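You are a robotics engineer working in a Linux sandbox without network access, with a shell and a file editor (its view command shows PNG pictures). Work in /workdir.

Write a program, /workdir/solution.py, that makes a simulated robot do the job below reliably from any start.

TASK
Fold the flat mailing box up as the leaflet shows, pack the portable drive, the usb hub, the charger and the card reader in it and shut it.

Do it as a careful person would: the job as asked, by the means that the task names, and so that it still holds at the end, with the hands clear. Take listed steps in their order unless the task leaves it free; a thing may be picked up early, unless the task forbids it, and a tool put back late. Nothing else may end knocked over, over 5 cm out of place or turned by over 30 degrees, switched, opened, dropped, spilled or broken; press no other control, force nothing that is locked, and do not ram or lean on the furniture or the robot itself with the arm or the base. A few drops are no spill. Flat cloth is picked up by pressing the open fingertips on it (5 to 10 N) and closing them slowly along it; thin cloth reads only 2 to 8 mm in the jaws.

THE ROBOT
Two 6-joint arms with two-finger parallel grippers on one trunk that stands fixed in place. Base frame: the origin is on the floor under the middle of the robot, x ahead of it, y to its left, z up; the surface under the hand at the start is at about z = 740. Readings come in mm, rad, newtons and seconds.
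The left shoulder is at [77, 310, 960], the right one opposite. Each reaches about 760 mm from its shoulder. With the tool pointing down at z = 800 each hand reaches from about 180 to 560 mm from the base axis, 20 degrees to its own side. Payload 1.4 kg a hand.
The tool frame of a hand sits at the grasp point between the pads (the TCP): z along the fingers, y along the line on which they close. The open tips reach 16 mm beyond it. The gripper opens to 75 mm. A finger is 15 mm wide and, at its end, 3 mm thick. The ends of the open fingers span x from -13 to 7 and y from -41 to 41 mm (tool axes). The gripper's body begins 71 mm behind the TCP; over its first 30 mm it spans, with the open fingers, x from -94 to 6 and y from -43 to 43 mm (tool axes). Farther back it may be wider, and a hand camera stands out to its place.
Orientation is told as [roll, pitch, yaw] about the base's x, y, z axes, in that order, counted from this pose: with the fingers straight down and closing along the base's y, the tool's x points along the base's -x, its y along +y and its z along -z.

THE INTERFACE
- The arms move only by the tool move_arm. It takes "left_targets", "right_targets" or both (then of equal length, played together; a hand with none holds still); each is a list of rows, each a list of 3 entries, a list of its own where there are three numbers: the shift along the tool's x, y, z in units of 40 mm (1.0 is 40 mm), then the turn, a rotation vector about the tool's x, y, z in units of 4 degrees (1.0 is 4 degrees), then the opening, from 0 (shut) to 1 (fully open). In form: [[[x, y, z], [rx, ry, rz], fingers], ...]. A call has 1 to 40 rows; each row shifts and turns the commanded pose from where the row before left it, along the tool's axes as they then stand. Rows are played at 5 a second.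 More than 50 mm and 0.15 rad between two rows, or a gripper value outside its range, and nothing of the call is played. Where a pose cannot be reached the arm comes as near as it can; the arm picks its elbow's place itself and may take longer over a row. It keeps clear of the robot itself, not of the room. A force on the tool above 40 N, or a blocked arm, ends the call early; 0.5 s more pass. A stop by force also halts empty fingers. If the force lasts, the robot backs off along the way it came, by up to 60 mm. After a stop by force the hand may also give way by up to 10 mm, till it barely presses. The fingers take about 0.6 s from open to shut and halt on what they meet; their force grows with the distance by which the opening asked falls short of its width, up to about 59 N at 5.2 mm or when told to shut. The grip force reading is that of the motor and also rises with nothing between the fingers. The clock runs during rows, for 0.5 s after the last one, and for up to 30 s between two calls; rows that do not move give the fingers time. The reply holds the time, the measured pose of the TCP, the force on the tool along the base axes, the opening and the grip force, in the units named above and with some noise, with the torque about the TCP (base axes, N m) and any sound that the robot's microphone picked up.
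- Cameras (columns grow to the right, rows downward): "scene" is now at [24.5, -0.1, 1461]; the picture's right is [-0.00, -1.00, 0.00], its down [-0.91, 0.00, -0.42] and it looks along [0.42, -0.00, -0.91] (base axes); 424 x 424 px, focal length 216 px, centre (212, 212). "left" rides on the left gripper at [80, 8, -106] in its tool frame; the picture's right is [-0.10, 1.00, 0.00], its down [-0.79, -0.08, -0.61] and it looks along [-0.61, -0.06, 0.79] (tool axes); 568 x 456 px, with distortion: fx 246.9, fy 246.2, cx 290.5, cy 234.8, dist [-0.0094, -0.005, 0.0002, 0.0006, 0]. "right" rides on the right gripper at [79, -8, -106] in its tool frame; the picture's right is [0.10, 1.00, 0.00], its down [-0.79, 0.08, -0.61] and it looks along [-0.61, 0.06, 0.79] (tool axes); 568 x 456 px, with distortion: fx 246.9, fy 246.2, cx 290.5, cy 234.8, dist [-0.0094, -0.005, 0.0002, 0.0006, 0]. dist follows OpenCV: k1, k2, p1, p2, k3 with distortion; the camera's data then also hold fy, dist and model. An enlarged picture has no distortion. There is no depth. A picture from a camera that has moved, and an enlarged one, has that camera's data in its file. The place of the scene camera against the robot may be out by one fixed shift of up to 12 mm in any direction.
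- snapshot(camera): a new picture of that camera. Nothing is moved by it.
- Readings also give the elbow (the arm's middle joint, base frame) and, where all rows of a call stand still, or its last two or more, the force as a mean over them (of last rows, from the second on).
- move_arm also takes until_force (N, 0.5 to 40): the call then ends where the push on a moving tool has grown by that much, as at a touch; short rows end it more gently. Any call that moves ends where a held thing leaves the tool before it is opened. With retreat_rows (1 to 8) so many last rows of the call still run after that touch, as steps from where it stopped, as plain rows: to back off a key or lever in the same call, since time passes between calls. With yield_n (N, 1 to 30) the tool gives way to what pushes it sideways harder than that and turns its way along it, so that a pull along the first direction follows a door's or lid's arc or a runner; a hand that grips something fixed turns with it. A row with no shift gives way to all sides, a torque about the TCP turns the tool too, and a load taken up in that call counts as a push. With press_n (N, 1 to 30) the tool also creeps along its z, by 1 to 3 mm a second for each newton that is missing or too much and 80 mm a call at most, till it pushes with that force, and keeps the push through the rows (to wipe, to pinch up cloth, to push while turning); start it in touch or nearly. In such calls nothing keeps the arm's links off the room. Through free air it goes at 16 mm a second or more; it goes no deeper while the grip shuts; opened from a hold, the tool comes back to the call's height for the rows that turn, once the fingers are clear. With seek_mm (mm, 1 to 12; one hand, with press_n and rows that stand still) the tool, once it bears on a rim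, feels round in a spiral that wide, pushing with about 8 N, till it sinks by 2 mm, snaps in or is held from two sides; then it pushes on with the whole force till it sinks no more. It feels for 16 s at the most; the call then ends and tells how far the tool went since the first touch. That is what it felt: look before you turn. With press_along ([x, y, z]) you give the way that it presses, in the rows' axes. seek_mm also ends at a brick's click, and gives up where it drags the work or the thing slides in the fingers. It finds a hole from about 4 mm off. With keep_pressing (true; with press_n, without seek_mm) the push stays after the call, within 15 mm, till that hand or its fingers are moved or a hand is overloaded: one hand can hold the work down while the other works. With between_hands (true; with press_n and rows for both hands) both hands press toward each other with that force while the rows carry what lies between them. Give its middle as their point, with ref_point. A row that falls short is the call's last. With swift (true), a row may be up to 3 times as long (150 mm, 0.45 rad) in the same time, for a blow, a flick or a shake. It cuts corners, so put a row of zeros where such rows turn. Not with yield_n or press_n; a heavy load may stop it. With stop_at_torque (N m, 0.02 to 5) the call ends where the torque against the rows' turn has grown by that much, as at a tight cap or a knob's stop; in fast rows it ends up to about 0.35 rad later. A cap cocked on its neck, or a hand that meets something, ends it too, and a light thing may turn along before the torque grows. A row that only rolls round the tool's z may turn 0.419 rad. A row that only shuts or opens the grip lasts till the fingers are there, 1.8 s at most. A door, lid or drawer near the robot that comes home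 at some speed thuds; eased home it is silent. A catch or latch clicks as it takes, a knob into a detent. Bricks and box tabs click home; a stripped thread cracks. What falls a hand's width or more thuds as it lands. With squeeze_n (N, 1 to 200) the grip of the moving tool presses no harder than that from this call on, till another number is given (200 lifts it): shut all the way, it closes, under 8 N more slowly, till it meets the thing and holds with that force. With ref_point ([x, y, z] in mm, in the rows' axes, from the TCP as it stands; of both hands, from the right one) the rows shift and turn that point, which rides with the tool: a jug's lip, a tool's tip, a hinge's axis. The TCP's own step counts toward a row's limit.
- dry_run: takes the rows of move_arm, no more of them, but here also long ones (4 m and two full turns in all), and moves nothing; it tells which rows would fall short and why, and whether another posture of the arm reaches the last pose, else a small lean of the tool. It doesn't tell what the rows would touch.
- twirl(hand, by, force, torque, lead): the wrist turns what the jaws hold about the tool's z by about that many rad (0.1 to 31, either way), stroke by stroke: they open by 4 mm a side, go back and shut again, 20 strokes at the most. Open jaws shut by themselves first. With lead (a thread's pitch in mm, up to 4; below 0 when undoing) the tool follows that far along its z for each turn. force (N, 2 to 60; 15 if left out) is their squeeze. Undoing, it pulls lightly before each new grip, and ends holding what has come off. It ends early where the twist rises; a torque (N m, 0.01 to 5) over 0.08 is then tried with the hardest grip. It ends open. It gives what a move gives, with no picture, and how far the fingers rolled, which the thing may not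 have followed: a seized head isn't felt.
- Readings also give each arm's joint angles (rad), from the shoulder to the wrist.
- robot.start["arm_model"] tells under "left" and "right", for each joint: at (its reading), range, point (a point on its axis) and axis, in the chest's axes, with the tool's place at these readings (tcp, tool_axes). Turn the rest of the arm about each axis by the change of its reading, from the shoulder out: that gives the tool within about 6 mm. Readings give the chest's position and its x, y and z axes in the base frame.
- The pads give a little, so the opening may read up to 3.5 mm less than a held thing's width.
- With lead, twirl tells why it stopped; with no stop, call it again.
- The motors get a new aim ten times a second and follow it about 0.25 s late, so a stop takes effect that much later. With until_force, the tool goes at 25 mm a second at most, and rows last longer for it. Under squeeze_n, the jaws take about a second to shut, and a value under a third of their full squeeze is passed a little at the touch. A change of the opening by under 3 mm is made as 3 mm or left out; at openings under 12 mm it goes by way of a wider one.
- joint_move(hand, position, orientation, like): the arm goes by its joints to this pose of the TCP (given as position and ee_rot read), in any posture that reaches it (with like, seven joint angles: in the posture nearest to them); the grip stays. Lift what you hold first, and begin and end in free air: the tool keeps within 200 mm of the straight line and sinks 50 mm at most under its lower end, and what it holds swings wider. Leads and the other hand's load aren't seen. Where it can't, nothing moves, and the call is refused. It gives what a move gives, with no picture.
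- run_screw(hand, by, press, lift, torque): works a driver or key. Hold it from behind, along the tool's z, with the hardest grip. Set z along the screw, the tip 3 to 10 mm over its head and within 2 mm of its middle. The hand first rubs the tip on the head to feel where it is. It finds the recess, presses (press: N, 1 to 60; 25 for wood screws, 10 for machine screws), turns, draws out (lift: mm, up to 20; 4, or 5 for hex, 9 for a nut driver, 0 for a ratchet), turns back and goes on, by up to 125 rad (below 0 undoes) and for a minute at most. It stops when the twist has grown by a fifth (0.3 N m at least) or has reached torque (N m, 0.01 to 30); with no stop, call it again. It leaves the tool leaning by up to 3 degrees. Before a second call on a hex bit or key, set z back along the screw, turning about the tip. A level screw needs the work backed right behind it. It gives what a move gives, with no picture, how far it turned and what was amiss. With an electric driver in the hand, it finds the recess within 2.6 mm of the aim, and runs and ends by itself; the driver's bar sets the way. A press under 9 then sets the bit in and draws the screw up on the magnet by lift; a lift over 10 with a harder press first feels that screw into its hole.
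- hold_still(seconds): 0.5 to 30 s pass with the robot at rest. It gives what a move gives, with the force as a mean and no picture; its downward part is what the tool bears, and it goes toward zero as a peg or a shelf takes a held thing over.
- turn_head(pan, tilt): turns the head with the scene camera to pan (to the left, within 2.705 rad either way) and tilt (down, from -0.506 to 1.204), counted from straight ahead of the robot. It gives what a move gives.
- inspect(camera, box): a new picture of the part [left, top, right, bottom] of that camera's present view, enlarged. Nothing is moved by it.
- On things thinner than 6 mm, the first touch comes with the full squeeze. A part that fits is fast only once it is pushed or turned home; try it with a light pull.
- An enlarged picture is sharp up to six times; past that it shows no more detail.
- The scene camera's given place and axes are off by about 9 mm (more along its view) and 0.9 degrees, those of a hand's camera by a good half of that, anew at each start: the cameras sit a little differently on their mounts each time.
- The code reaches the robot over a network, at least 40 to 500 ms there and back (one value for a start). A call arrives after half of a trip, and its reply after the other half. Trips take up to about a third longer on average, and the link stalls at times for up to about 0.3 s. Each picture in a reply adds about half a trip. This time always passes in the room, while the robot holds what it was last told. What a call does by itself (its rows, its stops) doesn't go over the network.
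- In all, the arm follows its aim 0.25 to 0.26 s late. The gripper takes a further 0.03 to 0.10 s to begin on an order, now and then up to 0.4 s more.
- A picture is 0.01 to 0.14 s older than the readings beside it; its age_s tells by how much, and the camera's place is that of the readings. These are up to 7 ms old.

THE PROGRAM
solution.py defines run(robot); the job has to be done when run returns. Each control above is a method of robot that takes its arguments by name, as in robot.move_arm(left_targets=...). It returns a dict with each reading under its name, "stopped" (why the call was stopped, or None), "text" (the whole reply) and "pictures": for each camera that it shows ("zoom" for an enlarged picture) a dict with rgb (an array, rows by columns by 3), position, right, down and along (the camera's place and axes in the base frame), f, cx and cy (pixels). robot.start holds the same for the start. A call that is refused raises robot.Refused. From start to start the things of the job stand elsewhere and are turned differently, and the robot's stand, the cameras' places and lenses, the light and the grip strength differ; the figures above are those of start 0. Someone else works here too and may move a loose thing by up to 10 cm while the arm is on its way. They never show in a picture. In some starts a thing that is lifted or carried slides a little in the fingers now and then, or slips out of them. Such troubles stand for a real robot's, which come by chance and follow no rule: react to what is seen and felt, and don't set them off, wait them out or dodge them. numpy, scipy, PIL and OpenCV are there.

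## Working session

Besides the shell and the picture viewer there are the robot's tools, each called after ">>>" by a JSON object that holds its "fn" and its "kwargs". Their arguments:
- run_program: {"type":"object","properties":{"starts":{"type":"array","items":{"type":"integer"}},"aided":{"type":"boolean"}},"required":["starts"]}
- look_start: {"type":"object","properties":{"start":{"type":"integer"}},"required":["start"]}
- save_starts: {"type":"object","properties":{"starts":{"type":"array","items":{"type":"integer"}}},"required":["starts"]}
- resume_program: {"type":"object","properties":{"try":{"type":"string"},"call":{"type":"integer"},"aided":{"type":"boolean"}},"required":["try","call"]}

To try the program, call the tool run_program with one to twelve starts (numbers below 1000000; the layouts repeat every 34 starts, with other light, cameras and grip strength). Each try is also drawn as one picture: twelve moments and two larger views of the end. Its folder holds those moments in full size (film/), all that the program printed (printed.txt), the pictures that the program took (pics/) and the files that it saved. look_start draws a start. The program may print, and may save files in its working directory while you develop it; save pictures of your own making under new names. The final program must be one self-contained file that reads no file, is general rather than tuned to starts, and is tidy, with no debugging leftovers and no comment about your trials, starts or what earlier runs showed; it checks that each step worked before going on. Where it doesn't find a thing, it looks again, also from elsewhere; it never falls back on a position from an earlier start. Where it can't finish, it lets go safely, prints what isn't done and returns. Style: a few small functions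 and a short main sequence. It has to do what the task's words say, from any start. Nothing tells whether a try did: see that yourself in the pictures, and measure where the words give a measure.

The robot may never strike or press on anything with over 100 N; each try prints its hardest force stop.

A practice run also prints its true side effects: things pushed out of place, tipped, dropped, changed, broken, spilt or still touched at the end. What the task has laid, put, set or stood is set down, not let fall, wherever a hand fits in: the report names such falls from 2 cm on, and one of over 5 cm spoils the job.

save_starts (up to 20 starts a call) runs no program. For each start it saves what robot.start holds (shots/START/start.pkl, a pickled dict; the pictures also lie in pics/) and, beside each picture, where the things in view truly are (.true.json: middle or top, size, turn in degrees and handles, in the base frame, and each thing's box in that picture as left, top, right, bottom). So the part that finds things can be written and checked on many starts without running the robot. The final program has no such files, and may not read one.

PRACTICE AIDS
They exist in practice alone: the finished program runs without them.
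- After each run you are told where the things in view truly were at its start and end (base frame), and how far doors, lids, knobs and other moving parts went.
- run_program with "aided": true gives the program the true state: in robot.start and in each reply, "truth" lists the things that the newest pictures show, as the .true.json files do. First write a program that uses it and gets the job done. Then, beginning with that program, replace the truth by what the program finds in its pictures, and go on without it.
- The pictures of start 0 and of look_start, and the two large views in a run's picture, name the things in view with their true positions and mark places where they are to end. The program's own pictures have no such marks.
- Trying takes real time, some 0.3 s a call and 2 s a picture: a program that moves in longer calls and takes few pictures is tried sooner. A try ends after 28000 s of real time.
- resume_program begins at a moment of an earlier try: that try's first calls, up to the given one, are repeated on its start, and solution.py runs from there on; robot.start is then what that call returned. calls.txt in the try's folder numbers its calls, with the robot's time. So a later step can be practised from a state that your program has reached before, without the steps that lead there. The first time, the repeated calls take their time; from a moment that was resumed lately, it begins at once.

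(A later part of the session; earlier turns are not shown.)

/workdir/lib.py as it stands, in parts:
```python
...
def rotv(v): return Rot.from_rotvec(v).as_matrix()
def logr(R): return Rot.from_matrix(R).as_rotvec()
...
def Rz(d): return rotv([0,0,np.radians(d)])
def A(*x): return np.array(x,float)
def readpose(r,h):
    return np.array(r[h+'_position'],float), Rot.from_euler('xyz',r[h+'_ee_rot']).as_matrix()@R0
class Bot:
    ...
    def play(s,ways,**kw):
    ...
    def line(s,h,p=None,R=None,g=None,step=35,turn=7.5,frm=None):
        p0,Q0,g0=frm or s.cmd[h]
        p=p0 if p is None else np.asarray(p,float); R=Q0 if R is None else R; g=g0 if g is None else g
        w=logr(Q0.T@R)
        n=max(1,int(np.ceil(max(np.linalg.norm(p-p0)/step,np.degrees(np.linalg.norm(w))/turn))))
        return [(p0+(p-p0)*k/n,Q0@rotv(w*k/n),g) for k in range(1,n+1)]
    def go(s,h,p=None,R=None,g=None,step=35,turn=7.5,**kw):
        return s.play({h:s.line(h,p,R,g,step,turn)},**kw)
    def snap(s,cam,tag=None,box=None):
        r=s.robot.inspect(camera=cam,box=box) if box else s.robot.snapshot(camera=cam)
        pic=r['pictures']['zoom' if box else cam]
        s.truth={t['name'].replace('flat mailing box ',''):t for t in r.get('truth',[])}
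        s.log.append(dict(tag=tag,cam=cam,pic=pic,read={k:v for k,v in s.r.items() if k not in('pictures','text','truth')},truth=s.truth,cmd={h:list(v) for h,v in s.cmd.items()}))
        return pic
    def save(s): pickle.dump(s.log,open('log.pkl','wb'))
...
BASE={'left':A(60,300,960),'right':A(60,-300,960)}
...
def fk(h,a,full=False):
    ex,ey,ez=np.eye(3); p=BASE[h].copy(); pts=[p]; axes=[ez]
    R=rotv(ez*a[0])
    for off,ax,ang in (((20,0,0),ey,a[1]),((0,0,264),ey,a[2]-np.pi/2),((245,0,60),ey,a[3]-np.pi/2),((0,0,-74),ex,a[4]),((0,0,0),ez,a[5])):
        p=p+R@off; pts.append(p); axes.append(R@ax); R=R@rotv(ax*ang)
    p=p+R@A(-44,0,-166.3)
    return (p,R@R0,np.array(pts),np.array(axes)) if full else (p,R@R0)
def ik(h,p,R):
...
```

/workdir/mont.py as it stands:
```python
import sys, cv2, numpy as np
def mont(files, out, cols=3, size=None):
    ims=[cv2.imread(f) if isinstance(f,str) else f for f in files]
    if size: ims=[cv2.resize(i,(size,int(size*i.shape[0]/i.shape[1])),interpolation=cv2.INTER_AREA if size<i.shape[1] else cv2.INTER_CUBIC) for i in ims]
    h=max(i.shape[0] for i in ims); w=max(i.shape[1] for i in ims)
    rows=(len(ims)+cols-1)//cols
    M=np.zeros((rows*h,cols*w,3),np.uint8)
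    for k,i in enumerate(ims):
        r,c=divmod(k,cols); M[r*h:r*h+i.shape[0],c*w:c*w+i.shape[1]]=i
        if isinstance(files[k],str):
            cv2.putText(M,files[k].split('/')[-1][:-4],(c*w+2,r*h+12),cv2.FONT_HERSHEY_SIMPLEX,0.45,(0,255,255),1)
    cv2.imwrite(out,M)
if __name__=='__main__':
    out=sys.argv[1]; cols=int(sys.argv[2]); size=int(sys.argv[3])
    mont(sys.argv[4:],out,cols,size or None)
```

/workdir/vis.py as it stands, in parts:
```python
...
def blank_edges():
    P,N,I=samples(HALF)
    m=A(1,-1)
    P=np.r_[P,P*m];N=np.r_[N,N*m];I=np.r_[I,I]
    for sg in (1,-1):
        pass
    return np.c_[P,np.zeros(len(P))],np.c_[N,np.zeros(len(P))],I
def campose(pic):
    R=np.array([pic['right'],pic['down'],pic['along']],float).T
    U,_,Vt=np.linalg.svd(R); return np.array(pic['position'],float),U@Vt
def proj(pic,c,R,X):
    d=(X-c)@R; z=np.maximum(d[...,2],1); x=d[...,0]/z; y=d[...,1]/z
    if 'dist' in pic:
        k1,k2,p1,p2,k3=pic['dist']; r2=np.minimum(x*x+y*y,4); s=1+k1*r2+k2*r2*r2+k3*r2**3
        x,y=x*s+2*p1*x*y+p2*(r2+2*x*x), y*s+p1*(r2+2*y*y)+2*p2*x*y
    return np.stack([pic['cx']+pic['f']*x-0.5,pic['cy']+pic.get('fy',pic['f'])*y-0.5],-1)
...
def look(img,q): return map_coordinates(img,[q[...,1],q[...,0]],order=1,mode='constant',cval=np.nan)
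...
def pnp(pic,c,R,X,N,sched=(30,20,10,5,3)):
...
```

View /workdir/tmp/a.png

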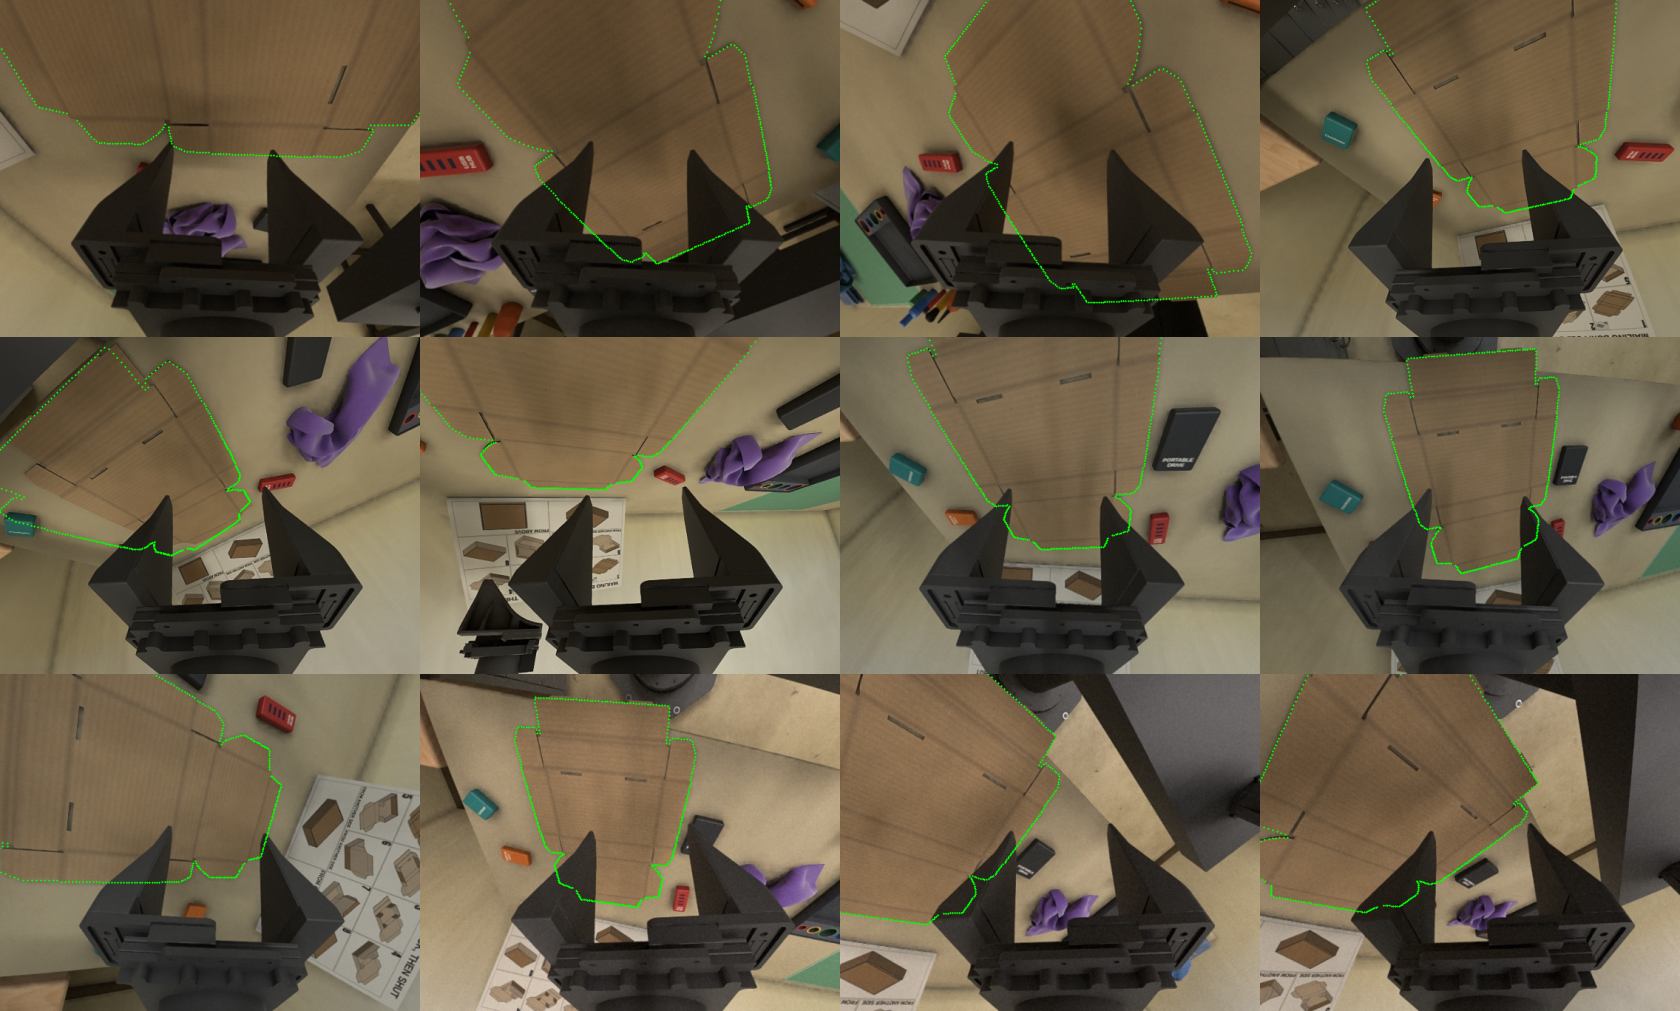

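```bash
cd /workdir; cat > t2.py <<'EOF'
from vis import *
import sys
np.set_printoptions(precision=2,suppress=True)
P,N,I=blank_edges()
D=pickle.load(open('tmp/pnp.pkl','rb'))
def grav(h,a):
    p,R,pts,axes=fk(h,a,True)
    ms=[(1.4,(pts[1]+pts[2])/2,1),(1.0,(pts[2]+pts[3])/2,2),(0.45,(pts[3]+pts[4])/2,3),(0.4,pts[4]+R[:,2]*10,4),(0.75,p+R@A(-30,0,-95),5)]
    t=np.zeros(6)
    for m,c,j in ms:
        for i in range(j+1): t[i]+=axes[i]@np.cross(c-pts[i],[0,0,-9.81*m])/1000
    return t
for s in (0,8):
  L=pickle.load(open(f'runs/005_start{s}/log.pkl','rb'))
  c,yaw={0:((350,-32),0),8:((381,-24),7)}[s]
  Rb=Rz(yaw); X=P@Rb.T+A(*c,742.5)
  for h in ('right','left'):
    E=[(d,e) for d,e in zip([d for d in D if d[0]==s],L) if d[1]==h and d[11].sum()>80 and np.median(abs(d[12]))<0.305]
    G=[grav(h,d[2]) for d,e in E]
    for mode in (0,1):
        def cams(x):
            o=[]
            for (d,e),g in zip(E,G):
                a,p,R,_,_,c0,Rc=d[2:9]
                p0,Q0=fk(h,a); p1,Q1=fk(h,a+np.radians(x[:6]+mode*x[12:18]*g))
                pt=p+p1-p0; Rt=Q1@Q0.T@R
                o.append((pt+Rt@(R.T@(c0-p)+x[6:9]),Rt@rotv(np.radians(x[9:12]))@R.T@Rc))
            return o
        def f(x):
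            r=[]
            for (d,e),cm in zip(E,cams(x)):
                ok=d[11]; r.append(((proj(e['pic'],*cm,X[ok])-d[13][ok])*d[14][ok]).sum(1))
            return np.r_[np.concatenate(r),x/3]
        x=least_squares(f,np.zeros(18),loss='soft_l1').x
        er=[]
        for (d,e),cm in zip(E,cams(x)):
            off=d[8].T@(d[3]-d[7])
            er.append(np.r_[cm[0]+cm[1]@off-(d[9]+d[10]@off),np.degrees(logr(cm[1]@d[10].T))])
        print(s,h,mode,'res %.2f'%np.median(abs(f(x))),'off',x[:6],'cam',x[6:12],'flex',x[12:],'\n    rms',np.sqrt(np.mean(np.square(er),0)))
EOF
python3 t2.py
```

```text
0 right 0 res 0.70 off [-0.2   0.39  0.31 -0.95  0.66  0.76] cam [-3.86 -1.35 -4.74  0.91 -0.59  0.28] flex [0. 0. 0. 0. 0. 0.] 
    rms [1.59 1.99 1.08 0.45 0.34 0.3 ]
0 right 1 res 0.54 off [-0.17  0.44 -1.04 -0.64  0.65  0.92] cam [-3.49 -0.75 -3.01  0.97 -0.48  0.52] flex [-0.   -0.03  0.26  0.16  0.92 -1.01] 
    rms [1.69 1.91 0.97 0.51 0.31 0.32]
0 left 0 res 1.36 off [-1.12  0.64 -1.88 -3.42 -0.72  3.14] cam [17.69 -0.43  0.04  1.03 -1.8  -2.07] flex [0. 0. 0. 0. 0. 0.] 
    rms [11.39  6.01  3.    1.46  1.09  1.  ]
0 left 1 res 0.88 off [-1.12 -8.86  3.25 -3.86 -1.16  6.26] cam [14.46 -0.39 17.73 -0.44 -1.18  1.5 ] flex [ 0.    0.44 -0.3   2.27  4.18  1.41] 
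    rms [11.64  5.49  2.48  1.17  0.92  0.64]
8 right 0 res 1.21 off [-0.74  0.13  0.93 -0.43 -0.35  2.82] cam [ 7.05 -0.47 -5.72  0.15 -0.05  1.1 ] flex [0. 0. 0. 0. 0. 0.] 
    rms [2.04 3.96 1.62 0.89 0.31 0.26]
8 right 1 res 0.95 off [-0.34  0.64 -3.03  0.45 -1.18  1.93] cam [ 5.41 -1.67 -5.27 -0.08  0.08  0.44] flex [ 0.   -0.01  0.56  0.18 -1.55 -4.42] 
    rms [1.2  2.28 1.23 0.49 0.18 0.3 ]
8 left 0 res 0.49 off [-0.49 -0.03  0.95 -1.8   2.1   6.98] cam [ 1.23 10.34 -6.42  0.69  0.65  5.76] flex [0. 0. 0. 0. 0. 0.] 
    rms [1.41 0.99 1.17 0.27 0.19 0.17]
8 left 1 res 0.40 off [-0.48 -1.55 -0.47 -1.14  1.91  4.14] cam [ 2.25  2.3  -0.68  0.38  0.5   3.  ] flex [-0.    0.08  0.27  0.71  0.68  5.68] 
    rms [1.05 1.02 1.11 0.15 0.18 0.09]
```

```bash
cd /workdir; cat > t3.py <<'EOF'
from vis import *
np.set_printoptions(precision=2,suppress=True)
exec(open('t2.py').read().split('for s in (0,8)')[0].split('import sys')[1])
for s in (0,8):
  for h in ('right','left'):
    E=[d for d in D if d[0]==s and d[1]==h and d[11].sum()>80 and np.median(abs(d[12]))<0.305]
    print(s,h)
    for d in E:
        a,p,R,pt,Rt=d[2:7]
        a0,_=ik(h,p,R); a1,_=ik(h,pt,Rt)
        print('  a',np.degrees(a0).round(0),'da',np.degrees(a1-a0).round(1),'g',grav(h,a)[1:].round(2))
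EOF
python3 t3.py | cut -c1-170
```

```text
0 right
  a [49. 60. 44. 71. -2. 34.] da [-0.6  1.3 -3.   0.8  0.8  0.9] g [12.66  5.24  0.04  0.07 -0.01]
  a [44. 72. 18. 89.  0. 14.] da [-0.5  2.  -4.5  1.4  0.3  1.1] g [13.11  4.98 -0.08  0.02  0.  ]
  a [ 45.  22. 126.   9.   8.  63.] da [-0.2 -0.9  0.7 -1.2  1.2  0.5] g [ 7.47  4.31  0.58  0.01 -0.03]
  a [30. 52. 58. 78. 14. 61.] da [ 0.2  2.1 -4.5  1.2  0.4  0.1] g [11.61  4.89 -0.28 -0.05  0.03]
  a [45. 50. 64. 62. 24. 47.] da [-0.1 -2.4  3.6 -3.9  0.  -0.8] g [11.66  5.14  0.03 -0.16  0.02]
  a [ 43.  52.  62.  70. -11. 101.] da [ 0.7  1.1 -1.9  0.5  1.2 -0.2] g [11.74  5.04 -0.08  0.21  0.01]
  a [29. 44. 85. 57. 15. 35.] da [-0.2  0.6 -1.4 -0.7  0.2  0.4] g [10.41  4.48 -0.23 -0.08  0.03]
  a [42. 46. 62. 69.  1. 73.] da [ 0.3  0.8 -2.1  0.3  0.6 -0.3] g [11.37  5.21  0.03  0.08 -0.  ]
  a [ 44.  23. 113.  46.   5. 107.] da [ 0.8  0.  -0.9  0.2  0.8 -0.5] g [ 7.65  4.38 -0.02  0.05  0.  ]
  a [ 39.  20. 118.  21. -10. 117.] da [ 1.2 -0.2 -0.2  0.2  0.6 -0.6] g [ 7.84  4.87  0.58  0.18 -0.02]
  a [ 39.  25. 114.  16.  -9. 102.] da [ 0.7 -0.  -1.   0.7  0.6 -0.2] g [ 8.49  4.86  0.65  0.17 -0.04]
  a [ 39.  17. 119.  30.   6. 117.] da [ 0.3 -0.6  0.2 -0.3  1.4  0.1] g [ 7.35  4.81  0.43  0.03 -0.03]
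  a [36. 72. 17. 87. 15. 22.] da [-0.5  1.6 -3.5  1.   0.4  1. ] g [13.19  5.02  0.01 -0.11  0.02]
  a [ 59.  39.  91.  37. -27.  26.] da [-0.3 -0.3 -0.3 -0.5  0.7  1.1] g [10.27  4.86  0.22  0.29 -0.05]
0 left
  a [-44.  48.  43.  88.  -1.  41.] da [ -2.6 -11.4  18.6 -15.3   0.4   6.4] g [11.4   5.03 -0.04  0.07 -0.  ]
  a [-51.  46.  58.  77.   4.  28.] da [ -3.1  -8.6  13.6 -12.8   0.5   6.9] g [11.21  5.11 -0.09  0.01  0.01]
  a [-61.  29.  90.  60.  -2. 112.] da [-4.1 -4.9  6.  -9.3  0.8  7.5] g [ 9.25  5.09  0.07  0.12 -0.  ]
  a [-43.  22.  87.  68.  -7.  55.] da [ -3.5  -7.5   9.3 -10.6   0.9   6.8] g [ 8.43  5.2   0.02  0.15 -0.01]
  a [-50.  53.  46.  87.  20.  29.] da [ -2.8  -9.4  16.1 -13.4  -0.2   7.1] g [11.77  4.92 -0.26 -0.15  0.04]
  a [-50.  55.  45.  88.  19.  31.] da [ -2.9  -9.8  17.  -14.1  -0.2   7. ] g [11.86  4.9  -0.29 -0.13  0.04]
  a [-48.  36.  73.  88.  29.  59.] da [-3.8 -6.1  8.9 -9.1 -0.8  8. ] g [ 9.75  4.68 -0.49 -0.19  0.05]
  a [-54.  34.  85.  63.  38.  72.] da [-3.7 -4.6  6.4 -6.6  0.1  8.7] g [ 9.73  4.93 -0.09 -0.27  0.02]
  a [-66.  29. 102.  58.  46.  21.] da [-5.9 -1.9  2.8 -1.6 -0.3 13.2] g [ 8.46  4.28 -0.33 -0.37  0.07]
8 right
  a [44. 66. 22. 85. -1.  5.] da [-0.9 -2.2  4.4 -1.1 -0.7  2.1] g [12.9   5.09  0.07  0.02 -0.  ]
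  a [ 19.  31.  84.  68.  17. -81.] da [ 0.6  0.  -1.   1.7 -1.   0.7] g [ 9.37  5.03 -0.08 -0.26  0.  ]
  a [ 45.  43.  60.  74.  -8. -56.] da [ 0.1 -1.2  1.7  0.5 -1.   1. ] g [11.09  5.21  0.01 -0.   -0.  ]
  a [ 33.   2. 116.  43.  16. -68.] da [ 0.5 -0.8  0.5  1.4 -1.4  1. ] g [ 5.76  5.52  0.47 -0.23  0.04]
  a [ 25.  25.  90.  41.   8. -57.] da [ 0.4 -0.6  0.6  1.1 -1.   1.1] g [ 9.23  5.68  0.58 -0.15  0.04]
  a [26. 32. 79. 80. 22.  2.] da [-0.6  0.4 -1.9  2.4 -1.5  1.3] g [ 9.25  4.76 -0.39 -0.2   0.04]
  a [  42.    9.  115.   38.   10. -103.] da [ 0.5 -0.2 -0.2  1.7 -1.5  1. ] g [ 6.71  5.4   0.52 -0.18  0.03]
  a [ 26.  25.  82.  72.  16. -30.] da [-0.1  0.  -0.8  1.9 -1.   1.4] g [ 8.74  5.13 -0.06 -0.2   0.03]
  a [ 43.  38.  62.  69.  15. -14.] da [-0.7 -0.5  0.7  1.6 -0.9  2.1] g [10.65  5.38  0.19 -0.17  0.03]
  a [43. 39. 62. 88.  8. -7.] da [-0.5  0.3 -0.9  1.8 -1.4  1.3] g [10.21  4.87 -0.32 -0.09  0.01]
  a [ 42.  38.  70.  82.   4. -21.] da [-0.2 -0.1 -0.4  1.5 -1.3  1.3] g [10.05  4.83 -0.36 -0.08  0.  ]
  a [46. 34. 65. 61.  4. -2.] da [-0.7 -0.3  0.7  1.5 -0.9  2.1] g [10.37  5.61  0.44 -0.04  0.01]
  a [ 20.  17. 111.  22.  22. -96.] da [ 0.5 -0.3 -0.2  1.7 -1.   1.1] g [ 8.    5.48  0.75 -0.26  0.05]
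  a [ 24.  58.  31.  86.  22. -72.] da [ 0.4  1.8 -4.5  3.5 -1.5  0.5] g [12.4   5.13  0.1  -0.3   0.02]
8 left
  a [-39.  47.  45.  87.  -0.  36.] da [-1.2 -0.7  0.7 -0.8  1.5  1.8] g [11.27  5.02 -0.06  0.07 -0.  ]
  a [-46.  45.  61.  75.   4.  23.] da [-0.9 -0.1  0.  -0.5  1.3  1.7] g [11.09  5.09 -0.1   0.    0.01]
  a [-57.  24.  97.  58.  -2. 118.] da [-0.8 -0.4  0.4 -1.7  2.1  1.5] g [ 8.56  5.05  0.08  0.11 -0.  ]
  a [-38.  18.  92.  67.  -7.  53.] da [-1.2 -0.4  0.  -0.8  1.5  1.7] g [ 7.81  5.19  0.02  0.15 -0.01]
  a [-45.  46.  60.  80.  20.  29.] da [-1.   0.4 -0.9  0.   1.2  2.1] g [11.08  4.93 -0.26 -0.15  0.04]
  a [-39.  52.  48.  87.  -4.  63.] da [-1.1  0.  -0.4 -0.9  1.5  1.7] g [11.71  4.95 -0.24  0.13  0.01]
  a [-50.  17.  95.  69.   1.  67.] da [-1.2 -0.1 -0.3 -0.8  1.4  1.8] g [ 7.61  5.08 -0.06  0.09  0.  ]
  a [-55.  55.  43.  88.   8.  68.] da [-0.8  0.4 -0.7 -0.9  1.3  1.4] g [12.    4.96 -0.22  0.01  0.02]
  a [-40.  29.  82.  88.  -2.  91.] da [-0.8 -0.3  0.5 -2.4  1.5  1.6] g [ 8.84  4.66 -0.5   0.11  0.03]
  a [-50.  17. 115.  28.   6.  67.] da [-1.1 -0.3 -0.1 -0.5  1.6  1.6] g [ 7.54  5.09  0.5   0.03 -0.03]
  a [-58.   3. 129.  29.   8. 109.] da [-0.8 -0.3 -0.1 -1.   1.9  1.1] g [ 5.6   5.1   0.54  0.02 -0.04]
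  a [-46.  37.  74.  81.  12. 112.] da [-0.8  0.3 -1.4 -0.7  1.1  1.4] g [10.02  4.84 -0.31 -0.03  0.01]
  a [-53.  47.  63.  87.   3. 117.] da [-0.5 -0.2  0.2 -2.1  1.8  1.3] g [10.95  4.75 -0.42  0.06  0.02]
  a [-53.  46.  63.  88.   4. 114.] da [-0.6  0.2 -0.4 -1.8  1.7  1.3] g [10.94  4.73 -0.43  0.06  0.03]
```

```bash
cd /workdir; cat > t3.py <<'EOF'
from vis import *
np.set_printoptions(precision=1,suppress=True)
exec(open('t2.py').read().split('for s in (0,8)')[0].split('import sys')[1])
np.set_printoptions(precision=1,suppress=True)
for s in (0,8):
  L=pickle.load(open(f'runs/005_start{s}/log.pkl','rb'))
  c,yaw={0:((350,-32),0),8:((381,-24),7)}[s]
  Rb=Rz(yaw); X=P@Rb.T+A(*c,742.5)
  for h in ('right','left'):
    E=[(d,e) for d,e in zip([d for d in D if d[0]==s],L) if d[1]==h and d[11].sum()>80 and np.median(abs(d[12]))<0.305]
    G=[grav(h,d[2]) for d,e in E]
    for mode in ('tcp','tcp joint','base joint','armframe','armframe joint'):
        def cams(x):
            o=[]
            for (d,e),g in zip(E,G):
                a,p,R,_,_,c0,Rc=d[2:9]
                p0,Q0=fk(h,a); p1,Q1=fk(h,a+np.radians(x[:6])*('joint' in mode))
                pt=p+p1-p0; Rt=Q1@Q0.T@R
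                F=rotv([0,0,a[0]]) if 'arm' in mode else np.eye(3)
                W=rotv(F@np.radians(x[15:18]))
                if 'base' in mode: pt=BASE[h]+W@(pt-BASE[h])
                pt=pt+F@x[12:15]; Rt=W@Rt
                o.append((pt+Rt@(R.T@(c0-p)+x[6:9]),Rt@rotv(np.radians(x[9:12]))@R.T@Rc))
            return o
        def f(x):
            r=[]
            for (d,e),cm in zip(E,cams(x)):
                ok=d[11]; r.append(((proj(e['pic'],*cm,X[ok])-d[13][ok])*d[14][ok]).sum(1))
            return np.r_[np.concatenate(r),x/3]
        x=least_squares(f,np.zeros(18),loss='soft_l1').x
        er=[]
        for (d,e),cm in zip(E,cams(x)):
            off=d[8].T@(d[3]-d[7])
            er.append(np.r_[cm[0]+cm[1]@off-(d[9]+d[10]@off),np.degrees(logr(cm[1]@d[10].T))])
        print(s,h,mode,'res %.2f'%np.median(abs(f(x))),'off',x[:6],'cam',x[6:12],'X',x[12:],'rms',np.sqrt(np.mean(np.square(er),0)))
EOF
python3 t3.py
```

```text
0 right tcp res 0.90 off [0. 0. 0. 0. 0. 0.] cam [-3.5 -2.2 -5.3  1.1 -0.8 -0.8] X [ 1.5  1.2 -5.3  0.7  0.3 -0.5] rms [1.8 2.2 1.4 0.6 0.4 0.3]
0 right tcp joint res 0.54 off [ 0.3  0.4  0.3 -0.8  1.4  3. ] cam [-2.9  0.7 -6.1  0.4 -0.6  2.6] X [ 3.3 -2.9 -0.2 -0.9 -1.  -0.4] rms [1.6 1.6 0.9 0.5 0.3 0.3]
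0 right base joint res 0.54 off [-0.3  0.8  0.1 -0.7  1.1  2. ] cam [-4.9 -0.5 -6.2  0.5 -0.4  1.7] X [ 0.7 -1.1 -2.4 -0.3 -0.9  0.4] rms [1.6 1.8 1.1 0.4 0.4 0.3]
0 right armframe res 0.82 off [0. 0. 0. 0. 0. 0.] cam [-3.3 -3.1 -4.8  1.  -0.8 -0.8] X [ 0.9  0.5 -4.6  0.7 -0.4 -0.5] rms [2.  2.1 1.2 0.6 0.4 0.3]
0 right armframe joint res 0.66 off [-0.4  0.  -0.  -0.5  1.2  2. ] cam [-2.3 -0.1 -6.6  0.6 -0.7  1.5] X [-0.8  1.9 -5.3 -0.9  0.1  0.1] rms [2.  1.5 0.8 0.3 0.4 0.4]
0 left tcp res 1.53 off [0. 0. 0. 0. 0. 0.] cam [ -6.2 -10.5 -17.2   0.2   1.6  -2.4] X [-14.8 -14.2 -15.   -5.5  -6.9   0.6] rms [3.4 5.2 4.3 1.2 1.1 0.5]
0 left tcp joint res 0.38 off [ 1.1  1.8 -0.5 -8.  -0.7  4.1] cam [-0.6  0.8 -9.5  0.3  0.8  0.4] X [-39.8   4.6   7.3  -0.5  -2.   -1. ] rms [2.  1.  1.3 0.2 0.3 0.2]
0 left base joint res 0.40 off [-1.3  4.3 -1.7 -8.3 -0.8  6.2] cam [  0.2   7.4 -10.4   0.4   0.6   2.7] X [-39.9  10.7   0.9  -1.1  -2.6   1.7] rms [1.9 0.7 1.7 0.2 0.3 0.2]
0 left armframe res 1.38 off [0. 0. 0. 0. 0. 0.] cam [ -0.9 -10.  -13.2   0.4   1.2  -3.1] X [  7.3 -22.4 -10.1   2.1  -7.6   0.3] rms [2.1 6.9 4.  1.5 0.5 0.2]
0 left armframe joint res 0.41 off [-0.7  1.2 -5.2 -6.8  0.2 34.2] cam [-22.5  66.7  -8.5  -0.2   0.3  31.5] X [-40.3 -16.9 -18.   -0.4   2.4   1.6] rms [4.2 1.3 1.6 0.3 0.3 0.2]
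8 right tcp res 0.92 off [0. 0. 0. 0. 0. 0.] cam [10.  -8.6 -6.9  0.2 -0.4 -1.9] X [ 5.5 -1.9 -6.7 -1.2  0.7 -0.8] rms [1.1 2.9 2.  0.5 0.3 0.2]
8 right tcp joint res 0.47 off [-0.3  0.2  0.6  1.6  0.3 11.4] cam [  4.9  21.3 -10.   -0.   -0.1  10.4] X [ 9.5  2.5 -5.4 -0.3 -1.8  0.4] rms [0.9 1.6 1.3 0.3 0.2 0.2]
8 right base joint res 0.42 off [-8.   2.3  0.2  1.2 -0.1  1.2] cam [  6.6  -2.5 -11.4  -0.1  -0.3   0.1] X [ 7.3  1.3 -9.3  0.3 -2.4  8.1] rms [0.9 1.5 1.1 0.3 0.3 0.1]
8 right armframe res 1.20 off [0. 0. 0. 0. 0. 0.] cam [  9.2 -10.   -5.6   0.   -0.4  -2.4] X [ 1.7 -5.7 -5.4 -0.3  1.2 -1.3] rms [1.8 3.7 2.  0.8 0.3 0.3]
8 right armframe joint res 0.98 off [-0.6  0.3  0.8  2.1 -0.  31.1] cam [-5.2 61.6 -5.3  0.   0.1 29.1] X [11.7  0.2  0.4 -0.9 -2.2 -0.4] rms [1.3 2.  2.1 0.4 0.3 0.3]
8 left tcp res 0.80 off [0. 0. 0. 0. 0. 0.] cam [  1.1  -7.5 -10.9   0.2   0.9  -1.4] X [ 3.1  0.3 -8.3  0.6 -2.5 -0.7] rms [1.9 1.  1.8 0.2 0.3 0.4]
8 left tcp joint res 0.43 off [-0.6  0.   0.2 -0.7  1.9  3.1] cam [ 0.2  0.4 -9.4  0.4  0.9  2. ] X [ 0.3  0.6 -5.4 -0.3 -0.8  0.1] rms [1.5 1.1 1.2 0.2 0.2 0.1]
8 left base joint res 0.42 off [ 3.3  1.1  0.  -1.1  1.8  2.6] cam [ 0.5 -0.1 -9.8  0.5  0.9  1.4] X [-1.4  1.3 -7.3 -0.4 -1.2 -3.8] rms [1.4 0.9 1.  0.2 0.2 0.1]
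8 left armframe res 0.63 off [0. 0. 0. 0. 0. 0.] cam [  1.6  -6.5 -10.5   0.4   0.6  -0.8] X [ 1.4  2.6 -8.6  2.1 -1.1 -0.1] rms [1.9 1.  1.7 0.2 0.2 0.4]
8 left armframe joint res 0.45 off [-0.2 -0.2  0.3 -0.9  2.1  3.4] cam [-0.   1.3 -9.4  0.5  0.9  2.4] X [-1.4 -2.7 -6.4  0.2 -0.5 -0.1] rms [1.4 1.2 1.1 0.3 0.2 0.1]
```

```bash
cd /workdir; cat > solution.py <<'EOF'
import sys; sys.path.insert(0,'/workdir')
from vis import *
def jgo(b,h,p,R,g=None):
    a0,_=ik(h,*b.cmd[h][:2]); a1,m=ik(h,p,R); assert m>0.02,(m,a1)
    n=int(np.abs(a1-a0).max()/0.05)+1
    g=b.cmd[h][2] if g is None else g
    b.play({h:[(*fk(h,a0+(a1-a0)*k/n),g) for k in range(1,n+1)]})
def run(robot):
    b=Bot(robot)
    robot.turn_head(pan=-0.1,tilt=0.75)
    cam=A(24,0,1461); p=A(480,-60,1080); d=(p-cam)/np.linalg.norm(p-cam)
    z=A(0.5,0.6,0); z-=d*(d@z); z/=np.linalg.norm(z)
    for ang in (0,90,180,270):
        x=rotv(z*np.radians(ang))@d
        R=np.c_[x,np.cross(z,x),z]
        a,m=ik('right',p,R); print(ang,np.degrees(a),m)
        if m<0.03: continue
        for g in (1,0):
            jgo(b,'right',p,R,g); b.go('right')
            pic=b.snap('scene')
            q=proj(pic,*campose(pic),p-z*60)
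            b.snap('scene',tag=(ang,g),box=[int(q[0]-55),int(q[1]-55),int(q[0]+55),int(q[1]+55)])
    b.save()
EOF
```

```text
(no output)
```

>>> {"fn": "run_program", "kwargs": {"starts": [0]}}

```text
start 0: the program ran to its end; ended at 31 s after 18 calls; force stops 0; side effects: none; picture: runs/006_start0/film.png
truly, at the start (base frame, mm): flat mailing box middle [350.0, -32.0, 741.0], turned -90.0 degrees; portable drive middle [295.0, 263.0, 748.0], turned -107.0 degrees; flat mailing box inside top [352.0, -32.0, 743.0], turned -90.0 degrees; usb hub middle [529.0, 177.0, 749.0], turned -27.0 degrees; charger middle [278.0, -281.0, 750.0], turned 28.0 degrees; card reader middle [498.0, -258.0, 748.0], turned -143.0 degrees; key brush middle [245.0, 445.0, 781.0], turned -90.0 degrees; lens pen middle [245.0, 505.0, 773.0], turned -90.0 degrees; flat mailing box right side middle [350.0, -156.0, 741.0], turned to 0.0 degrees (shut 90.0, open 0.0); flat mailing box right front ear middle [253.0, -156.0, 741.0], turned to -0.0 degrees (shut 90.0, open 0.0); air bulb middle [245.0, 385.0, 784.0], turned -90.0 degrees; flat mailing box front wall middle [256.0, -32.0, 741.0], turned to -0.0 degrees (shut 90.0, open 0.0); flat mailing box wall top middle [230.0, -32.0, 741.0], turned to -0.0 degrees (shut 90.0, open 0.0); flat mailing box inner wall middle [205.0, -32.0, 741.0], turned to 0.0 degrees (shut 90.0, open 0.0); flat mailing box right back ear middle [444.0, -156.0, 741.0], turned to 0.0 degrees (shut 90.0, open 0.0); flat mailing box back wall middle [445.0, -32.0, 741.0], turned to -0.0 degrees (shut 90.0, open 0.0)
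truly, at the end (base frame, mm): flat mailing box middle [350.0, -32.0, 741.0], turned -90.0 degrees; portable drive middle [295.0, 263.0, 748.0], turned -107.0 degrees; flat mailing box inside top [352.0, -32.0, 743.0], turned -90.0 degrees; usb hub middle [529.0, 177.0, 749.0], turned -27.0 degrees; charger middle [278.0, -281.0, 750.0], turned 28.0 degrees; card reader middle [498.0, -258.0, 748.0], turned -143.0 degrees; key brush middle [245.0, 445.0, 781.0], turned -90.0 degrees; lens pen middle [245.0, 505.0, 773.0], turned -90.0 degrees; air bulb middle [245.0, 385.0, 784.0], turned -90.0 degrees; kit tray middle [426.0, 540.0, 753.0], turned -90.0 degrees; flat mailing box back wall middle [445.0, -32.0, 741.0], turned to -0.0 degrees (shut 90.0, open 0.0); flat mailing box lid middle [534.0, -32.0, 741.0], turned to -0.0 degrees (shut 90.0, open 0.0); purple cloth middle [446.0, 296.0, 760.0], its own corners [[392.0, 222.0, 742.0], [460.0, 269.0, 741.0], [571.0, 291.0, 741.0], [341.0, 377.0, 741.0]], 31% lying open; flat mailing box right back ear middle [444.0, -156.0, 741.0], turned to 0.0 degrees (shut 90.0, open 0.0); flat mailing box right lid wing middle [536.0, -146.0, 741.0], turned to 0.0 degrees (shut 90.0, open 0.0); flat mailing box lid flap middle [618.0, -32.0, 741.0], turned to 0.0 degrees (shut 90.0, open 0.0)
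truly, parts that move: flat mailing box right side turns from 90 (shut) to 0 (open) degrees: 0 at the start, 0 to 0 on the way, 0 at the end; flat mailing box right front ear turns from 90 (shut) to 0 (open) degrees: -0 at the start, -0 to -0 on the way, -0 at the end; flat mailing box front wall turns from 90 (shut) to 0 (open) degrees: -0 at the start, -0 to -0 on the way, -0 at the end; flat mailing box wall top turns from 90 (shut) to 0 (open) degrees: -0 at the start, -0 to -0 on the way, -0 at the end; flat mailing box inner wall turns from 90 (shut) to 0 (open) degrees: 0 at the start, 0 to 0 on the way, 0 at the end; flat mailing box right back ear turns from 90 (shut) to 0 (open) degrees: 0 at the start, 0 to 0 on the way, 0 at the end; flat mailing box back wall turns from 90 (shut) to 0 (open) degrees: -0 at the start, -0 to -0 on the way, -0 at the end; flat mailing box lid turns from 90 (shut) to 0 (open) degrees: -0 at the start, -0 to -0 on the way, -0 at the end
0 [ 16.5  17.9 132.5 -86.2  48.6  28.3] 0.031076161478467146
90 [ 10.7  26.7 119.  -84.8  53.8 -66. ] 0.055675536323118724
180 [  12.6   38.1  117.6  -93.6   52.1 -154.5] -0.6379053309605593
270 [ 18.4  31.4 131.2 -97.6  46.9 119.5] -0.1668934187472053
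```

```bash
cd /workdir; cat > t4.py <<'EOF'
from vis import *
from mont import mont
L=pickle.load(open('runs/006_start0/log.pkl','rb'))
ims=[]
for e in L:
    if e['tag'] is None: continue
    pic=e['pic']; p,R=readpose(e['read'],'right'); c,Rc=campose(pic)
    s=3; a=np.arange(-130,130,1/s); z=np.arange(-190,50,1/s); Aa,Z=np.meshgrid(a,z)
    ax=R[:,1] if e['tag'][0]==0 else R[:,0]
    X=p+Aa[...,None]*ax+Z[...,None]*R[:,2]
    q=proj(pic,c,Rc,X).astype(np.float32)
    im=cv2.remap(pic['rgb'][...,::-1],q[...,0],q[...,1],cv2.INTER_CUBIC)
    im=(255*(im/255.)**0.6).astype(np.uint8)
    for t in range(-120,130,20): cv2.putText(im,str(t),(int((t+130)*s)-8,712),0,0.4,(0,255,255),1); cv2.line(im,(int((t+130)*s),690),(int((t+130)*s),700),(0,255,255),1)
    for t in range(-180,50,20): cv2.putText(im,str(t),(12,int((t+190)*s)+4),0,0.4,(0,255,255),1); cv2.line(im,(0,int((t+190)*s)),(10,int((t+190)*s)),(0,255,255),1)
    ims.append(im)
mont(ims,'tmp/a.png',2)
EOF
python3 t4.py
```

```text
(no output)
```

View /workdir/tmp/a.png

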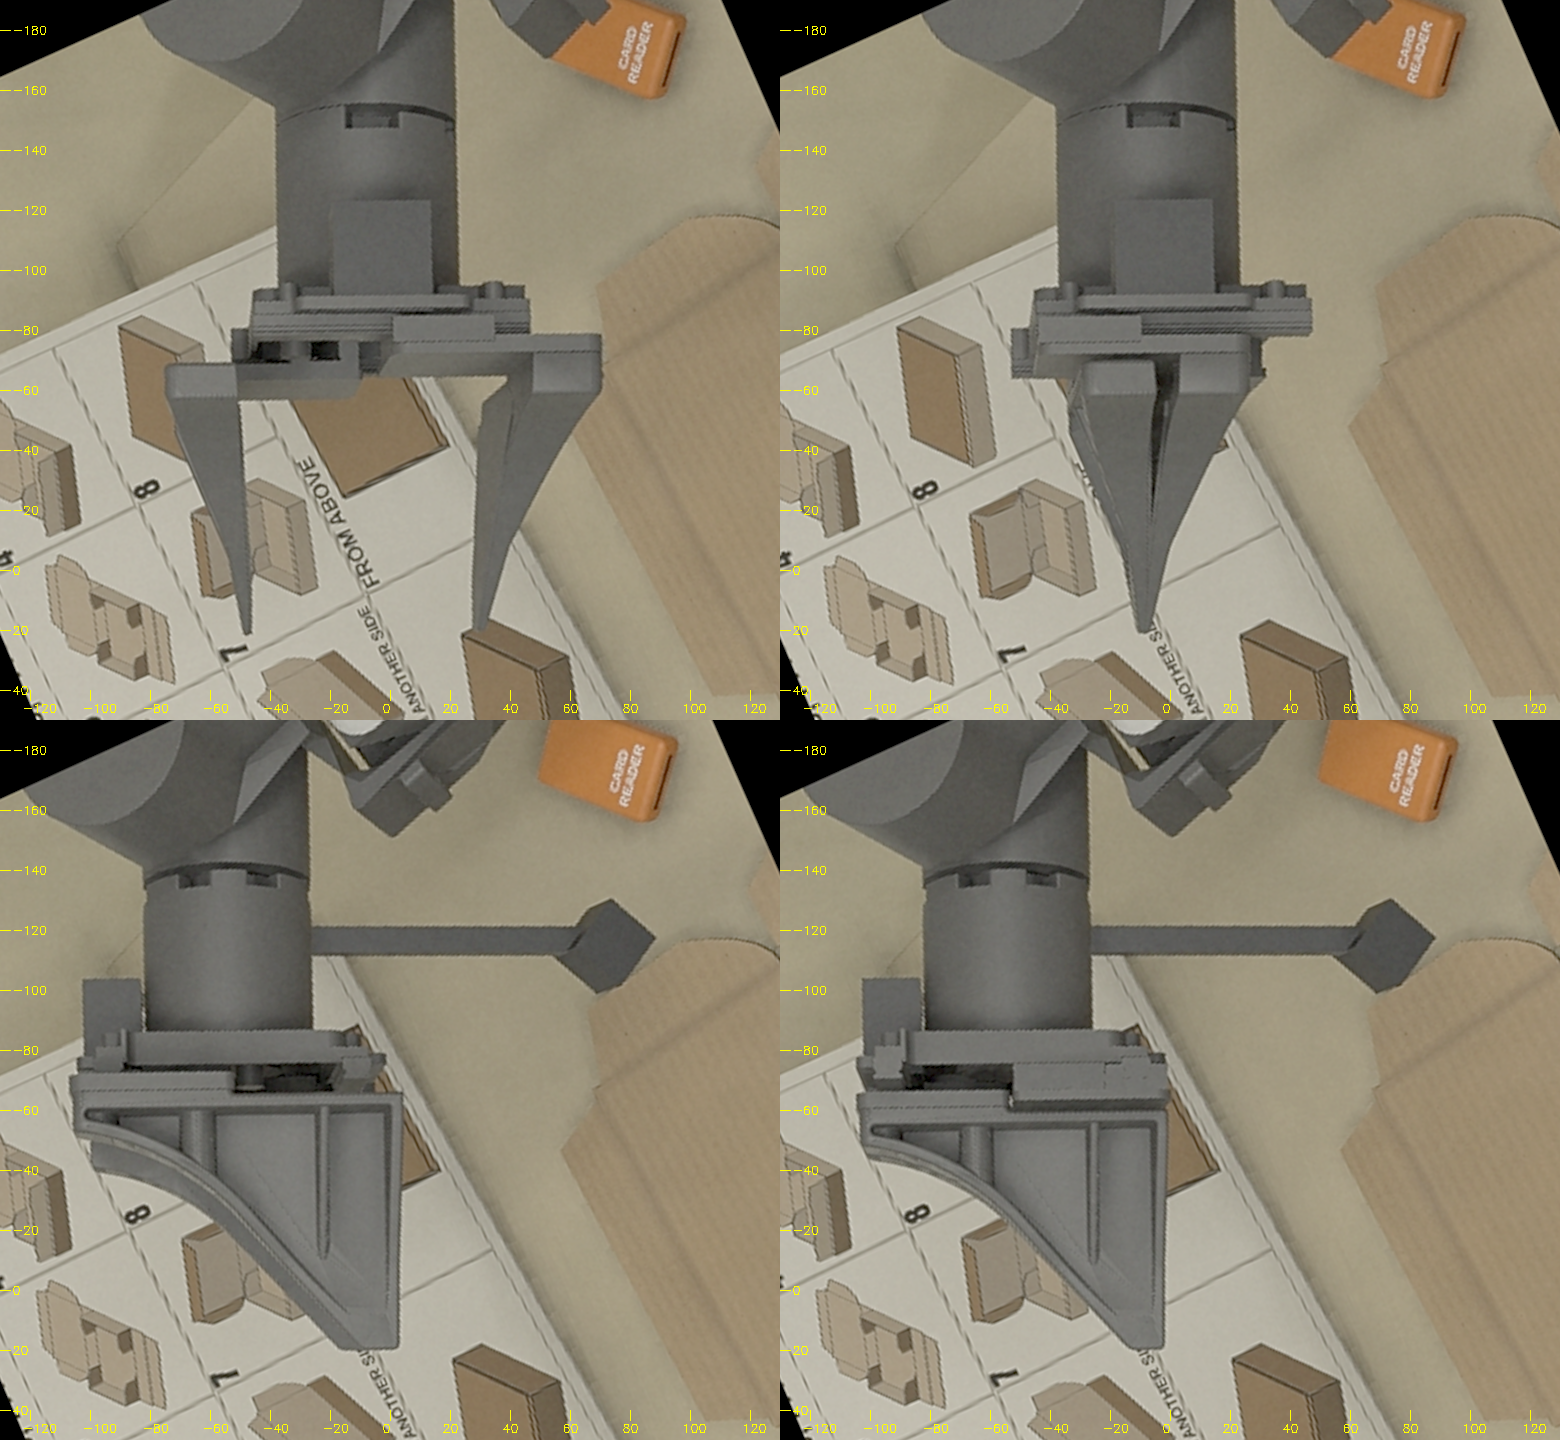

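```bash
cd /workdir; cat >> vis.py <<'EOF'

def mount_of(pic,p,R):
    c,Rc=campose(pic); return R.T@(c-p),R.T@Rc
def find_tip(pic,mount,y):
    """pixel of the end of the finger whose middle is at tool y"""
    guess=proj(pic,*mount,A(6,y,16)); root=proj(pic,*mount,A(6,y+np.sign(y)*2.2,-8))
    d=(guess-root)/np.linalg.norm(guess-root); e=A(-d[1],d[0])
    s,t=np.meshgrid(np.arange(-45,28,0.25),np.arange(-30,30,0.25),indexing='ij')
    img=look(cv2.GaussianBlur(pic['rgb'][...,0].astype(np.float32),(0,0),0.5),guess+s[...,None]*d+t[...,None]*e)
    dark,light=np.percentile(img[:40],15),np.median(img[-100:])
    if light<1.7*dark: return None
    n,lab=cv2.connectedComponents((img<(dark+light)/2).astype(np.uint8))
    k=np.bincount(lab[0],minlength=n)[1:]
    if not len(k) or k.max()==0: return None
    m=lab==k.argmax()+1
    w=m.sum(1); top=np.nonzero(w>=8)[0].max()
    if top>len(w)-8 or top<40 or w[top-20]>50 or w[top-39]>70: return None
    rows=slice(top-14,top-4)
    return guess+d*s[top,0]+e*t[rows][m[rows]].mean()
EOF
cat > t4.py <<'EOF'
from vis import *
for h in ('left','right'):
  O=[]
  for s in range(20):
    st=pickle.load(open(f'shots/{s}/start.pkl','rb'))
    pic=st['pictures'][h]; m=mount_of(pic,*readpose(st,h))
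    q=[find_tip(pic,m,y) for y in (-39,39)]
    if q[0] is None or q[1] is None: continue
    rays=[m[1]@np.r_[(k+0.5-[pic['cx'],pic['cy']])/[pic['f'],pic['fy']],1] for k in q]
    # same depth, separation 78
    lam=78/np.linalg.norm(rays[0]-rays[1]); a,b=[m[0]+lam*r for r in rays]
    O.append(np.r_[(a+b)/2,np.degrees((b-a)[[0,2]]/78)])
    if s<6: print(s,h,m[0],np.degrees(logr(m[1])),pic['f'],pic['cx'],pic['cy'],O[-1],st[h+'_opening'])
  print(len(O),np.mean(O,0),np.std(O,0))
for s in (0,8):
  L=pickle.load(open(f'runs/005_start{s}/log.pkl','rb'))
  for h in ('right','left'):
    Q=[]
    for e in L:
        if e['cam']!=h: continue
        m=mount_of(e['pic'],*readpose(e['read'],h)); q=[find_tip(e['pic'],m,y) for y in (-39,39)]
        if q[0] is not None and q[1] is not None: Q.append(np.r_[q[0],q[1]])
    print(s,h,len(Q),np.median(Q,0),np.std(Q,0).round(2)*10)
EOF
python3 t4.py
```

```text
1 left [  79.3    8.8 -106.2] [-28.4 -31.4  91.8] 246.9 290.5 234.8 [ 4.6 -1.1 20.  -1.2  3.5] 75.0
3 left [  80.3    6.8 -106. ] [-28.5 -31.4  91.8] 246.9 290.5 234.8 [ 3.9  4.2 23.1 -2.1  2.6] 75.0
8 [ 4.7  0.3 22.7 -1.5  3.2] [3.3 3.4 2.7 0.3 0.2]
0 right [  79.6   -7.  -106.4] [-30.5 -27.7  81.1] 246.9 290.5 234.8 [10.1  5.1 19.8  1.6 -3. ] 75.0
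1 right [  79.7   -8.6 -106.5] [-30.5 -27.7  81. ] 246.9 290.5 234.8 [ 1.   0.8 12.8  1.6 -3.1] 75.0
2 right [  78.7   -7.8 -106.5] [-30.6 -27.7  81.2] 246.9 290.5 234.8 [ 3.6 -0.5 13.1  1.7 -3. ] 75.0
3 right [  78.9   -7.2 -106.2] [-30.6 -27.7  81.2] 246.9 290.5 234.8 [ 21.9  -4.5   3.5  -7.5 -10. ] 75.0
4 right [  79.8   -7.  -106.7] [-30.6 -27.7  81.2] 246.9 290.5 234.8 [ 4.1 -1.6  9.   1.6 -3.1] 75.0
5 right [  79.3   -7.2 -106.5] [-30.6 -27.7  81.2] 246.9 290.5 234.8 [10.3 -0.3 15.   1.1 -3.4] 74.9
13 [ 6.6 -1.5 13.4  0.8 -3.7] [6.  2.9 4.7 2.4 1.8]
0 right 13 [232.2 191.5 366.4 203. ] [2.4 9.3 0.6 1.1]
0 left 12 [227.5 214.4 356.  202.7] [0.7 1.8 1.  1.3]
8 right 10 [230.2 205.5 356.5 216.1] [1.  1.6 0.6 0.9]
8 left 11 [232.7 212.8 363.5 202.5] [ 1.9  2.2 20.6 37.7]
```

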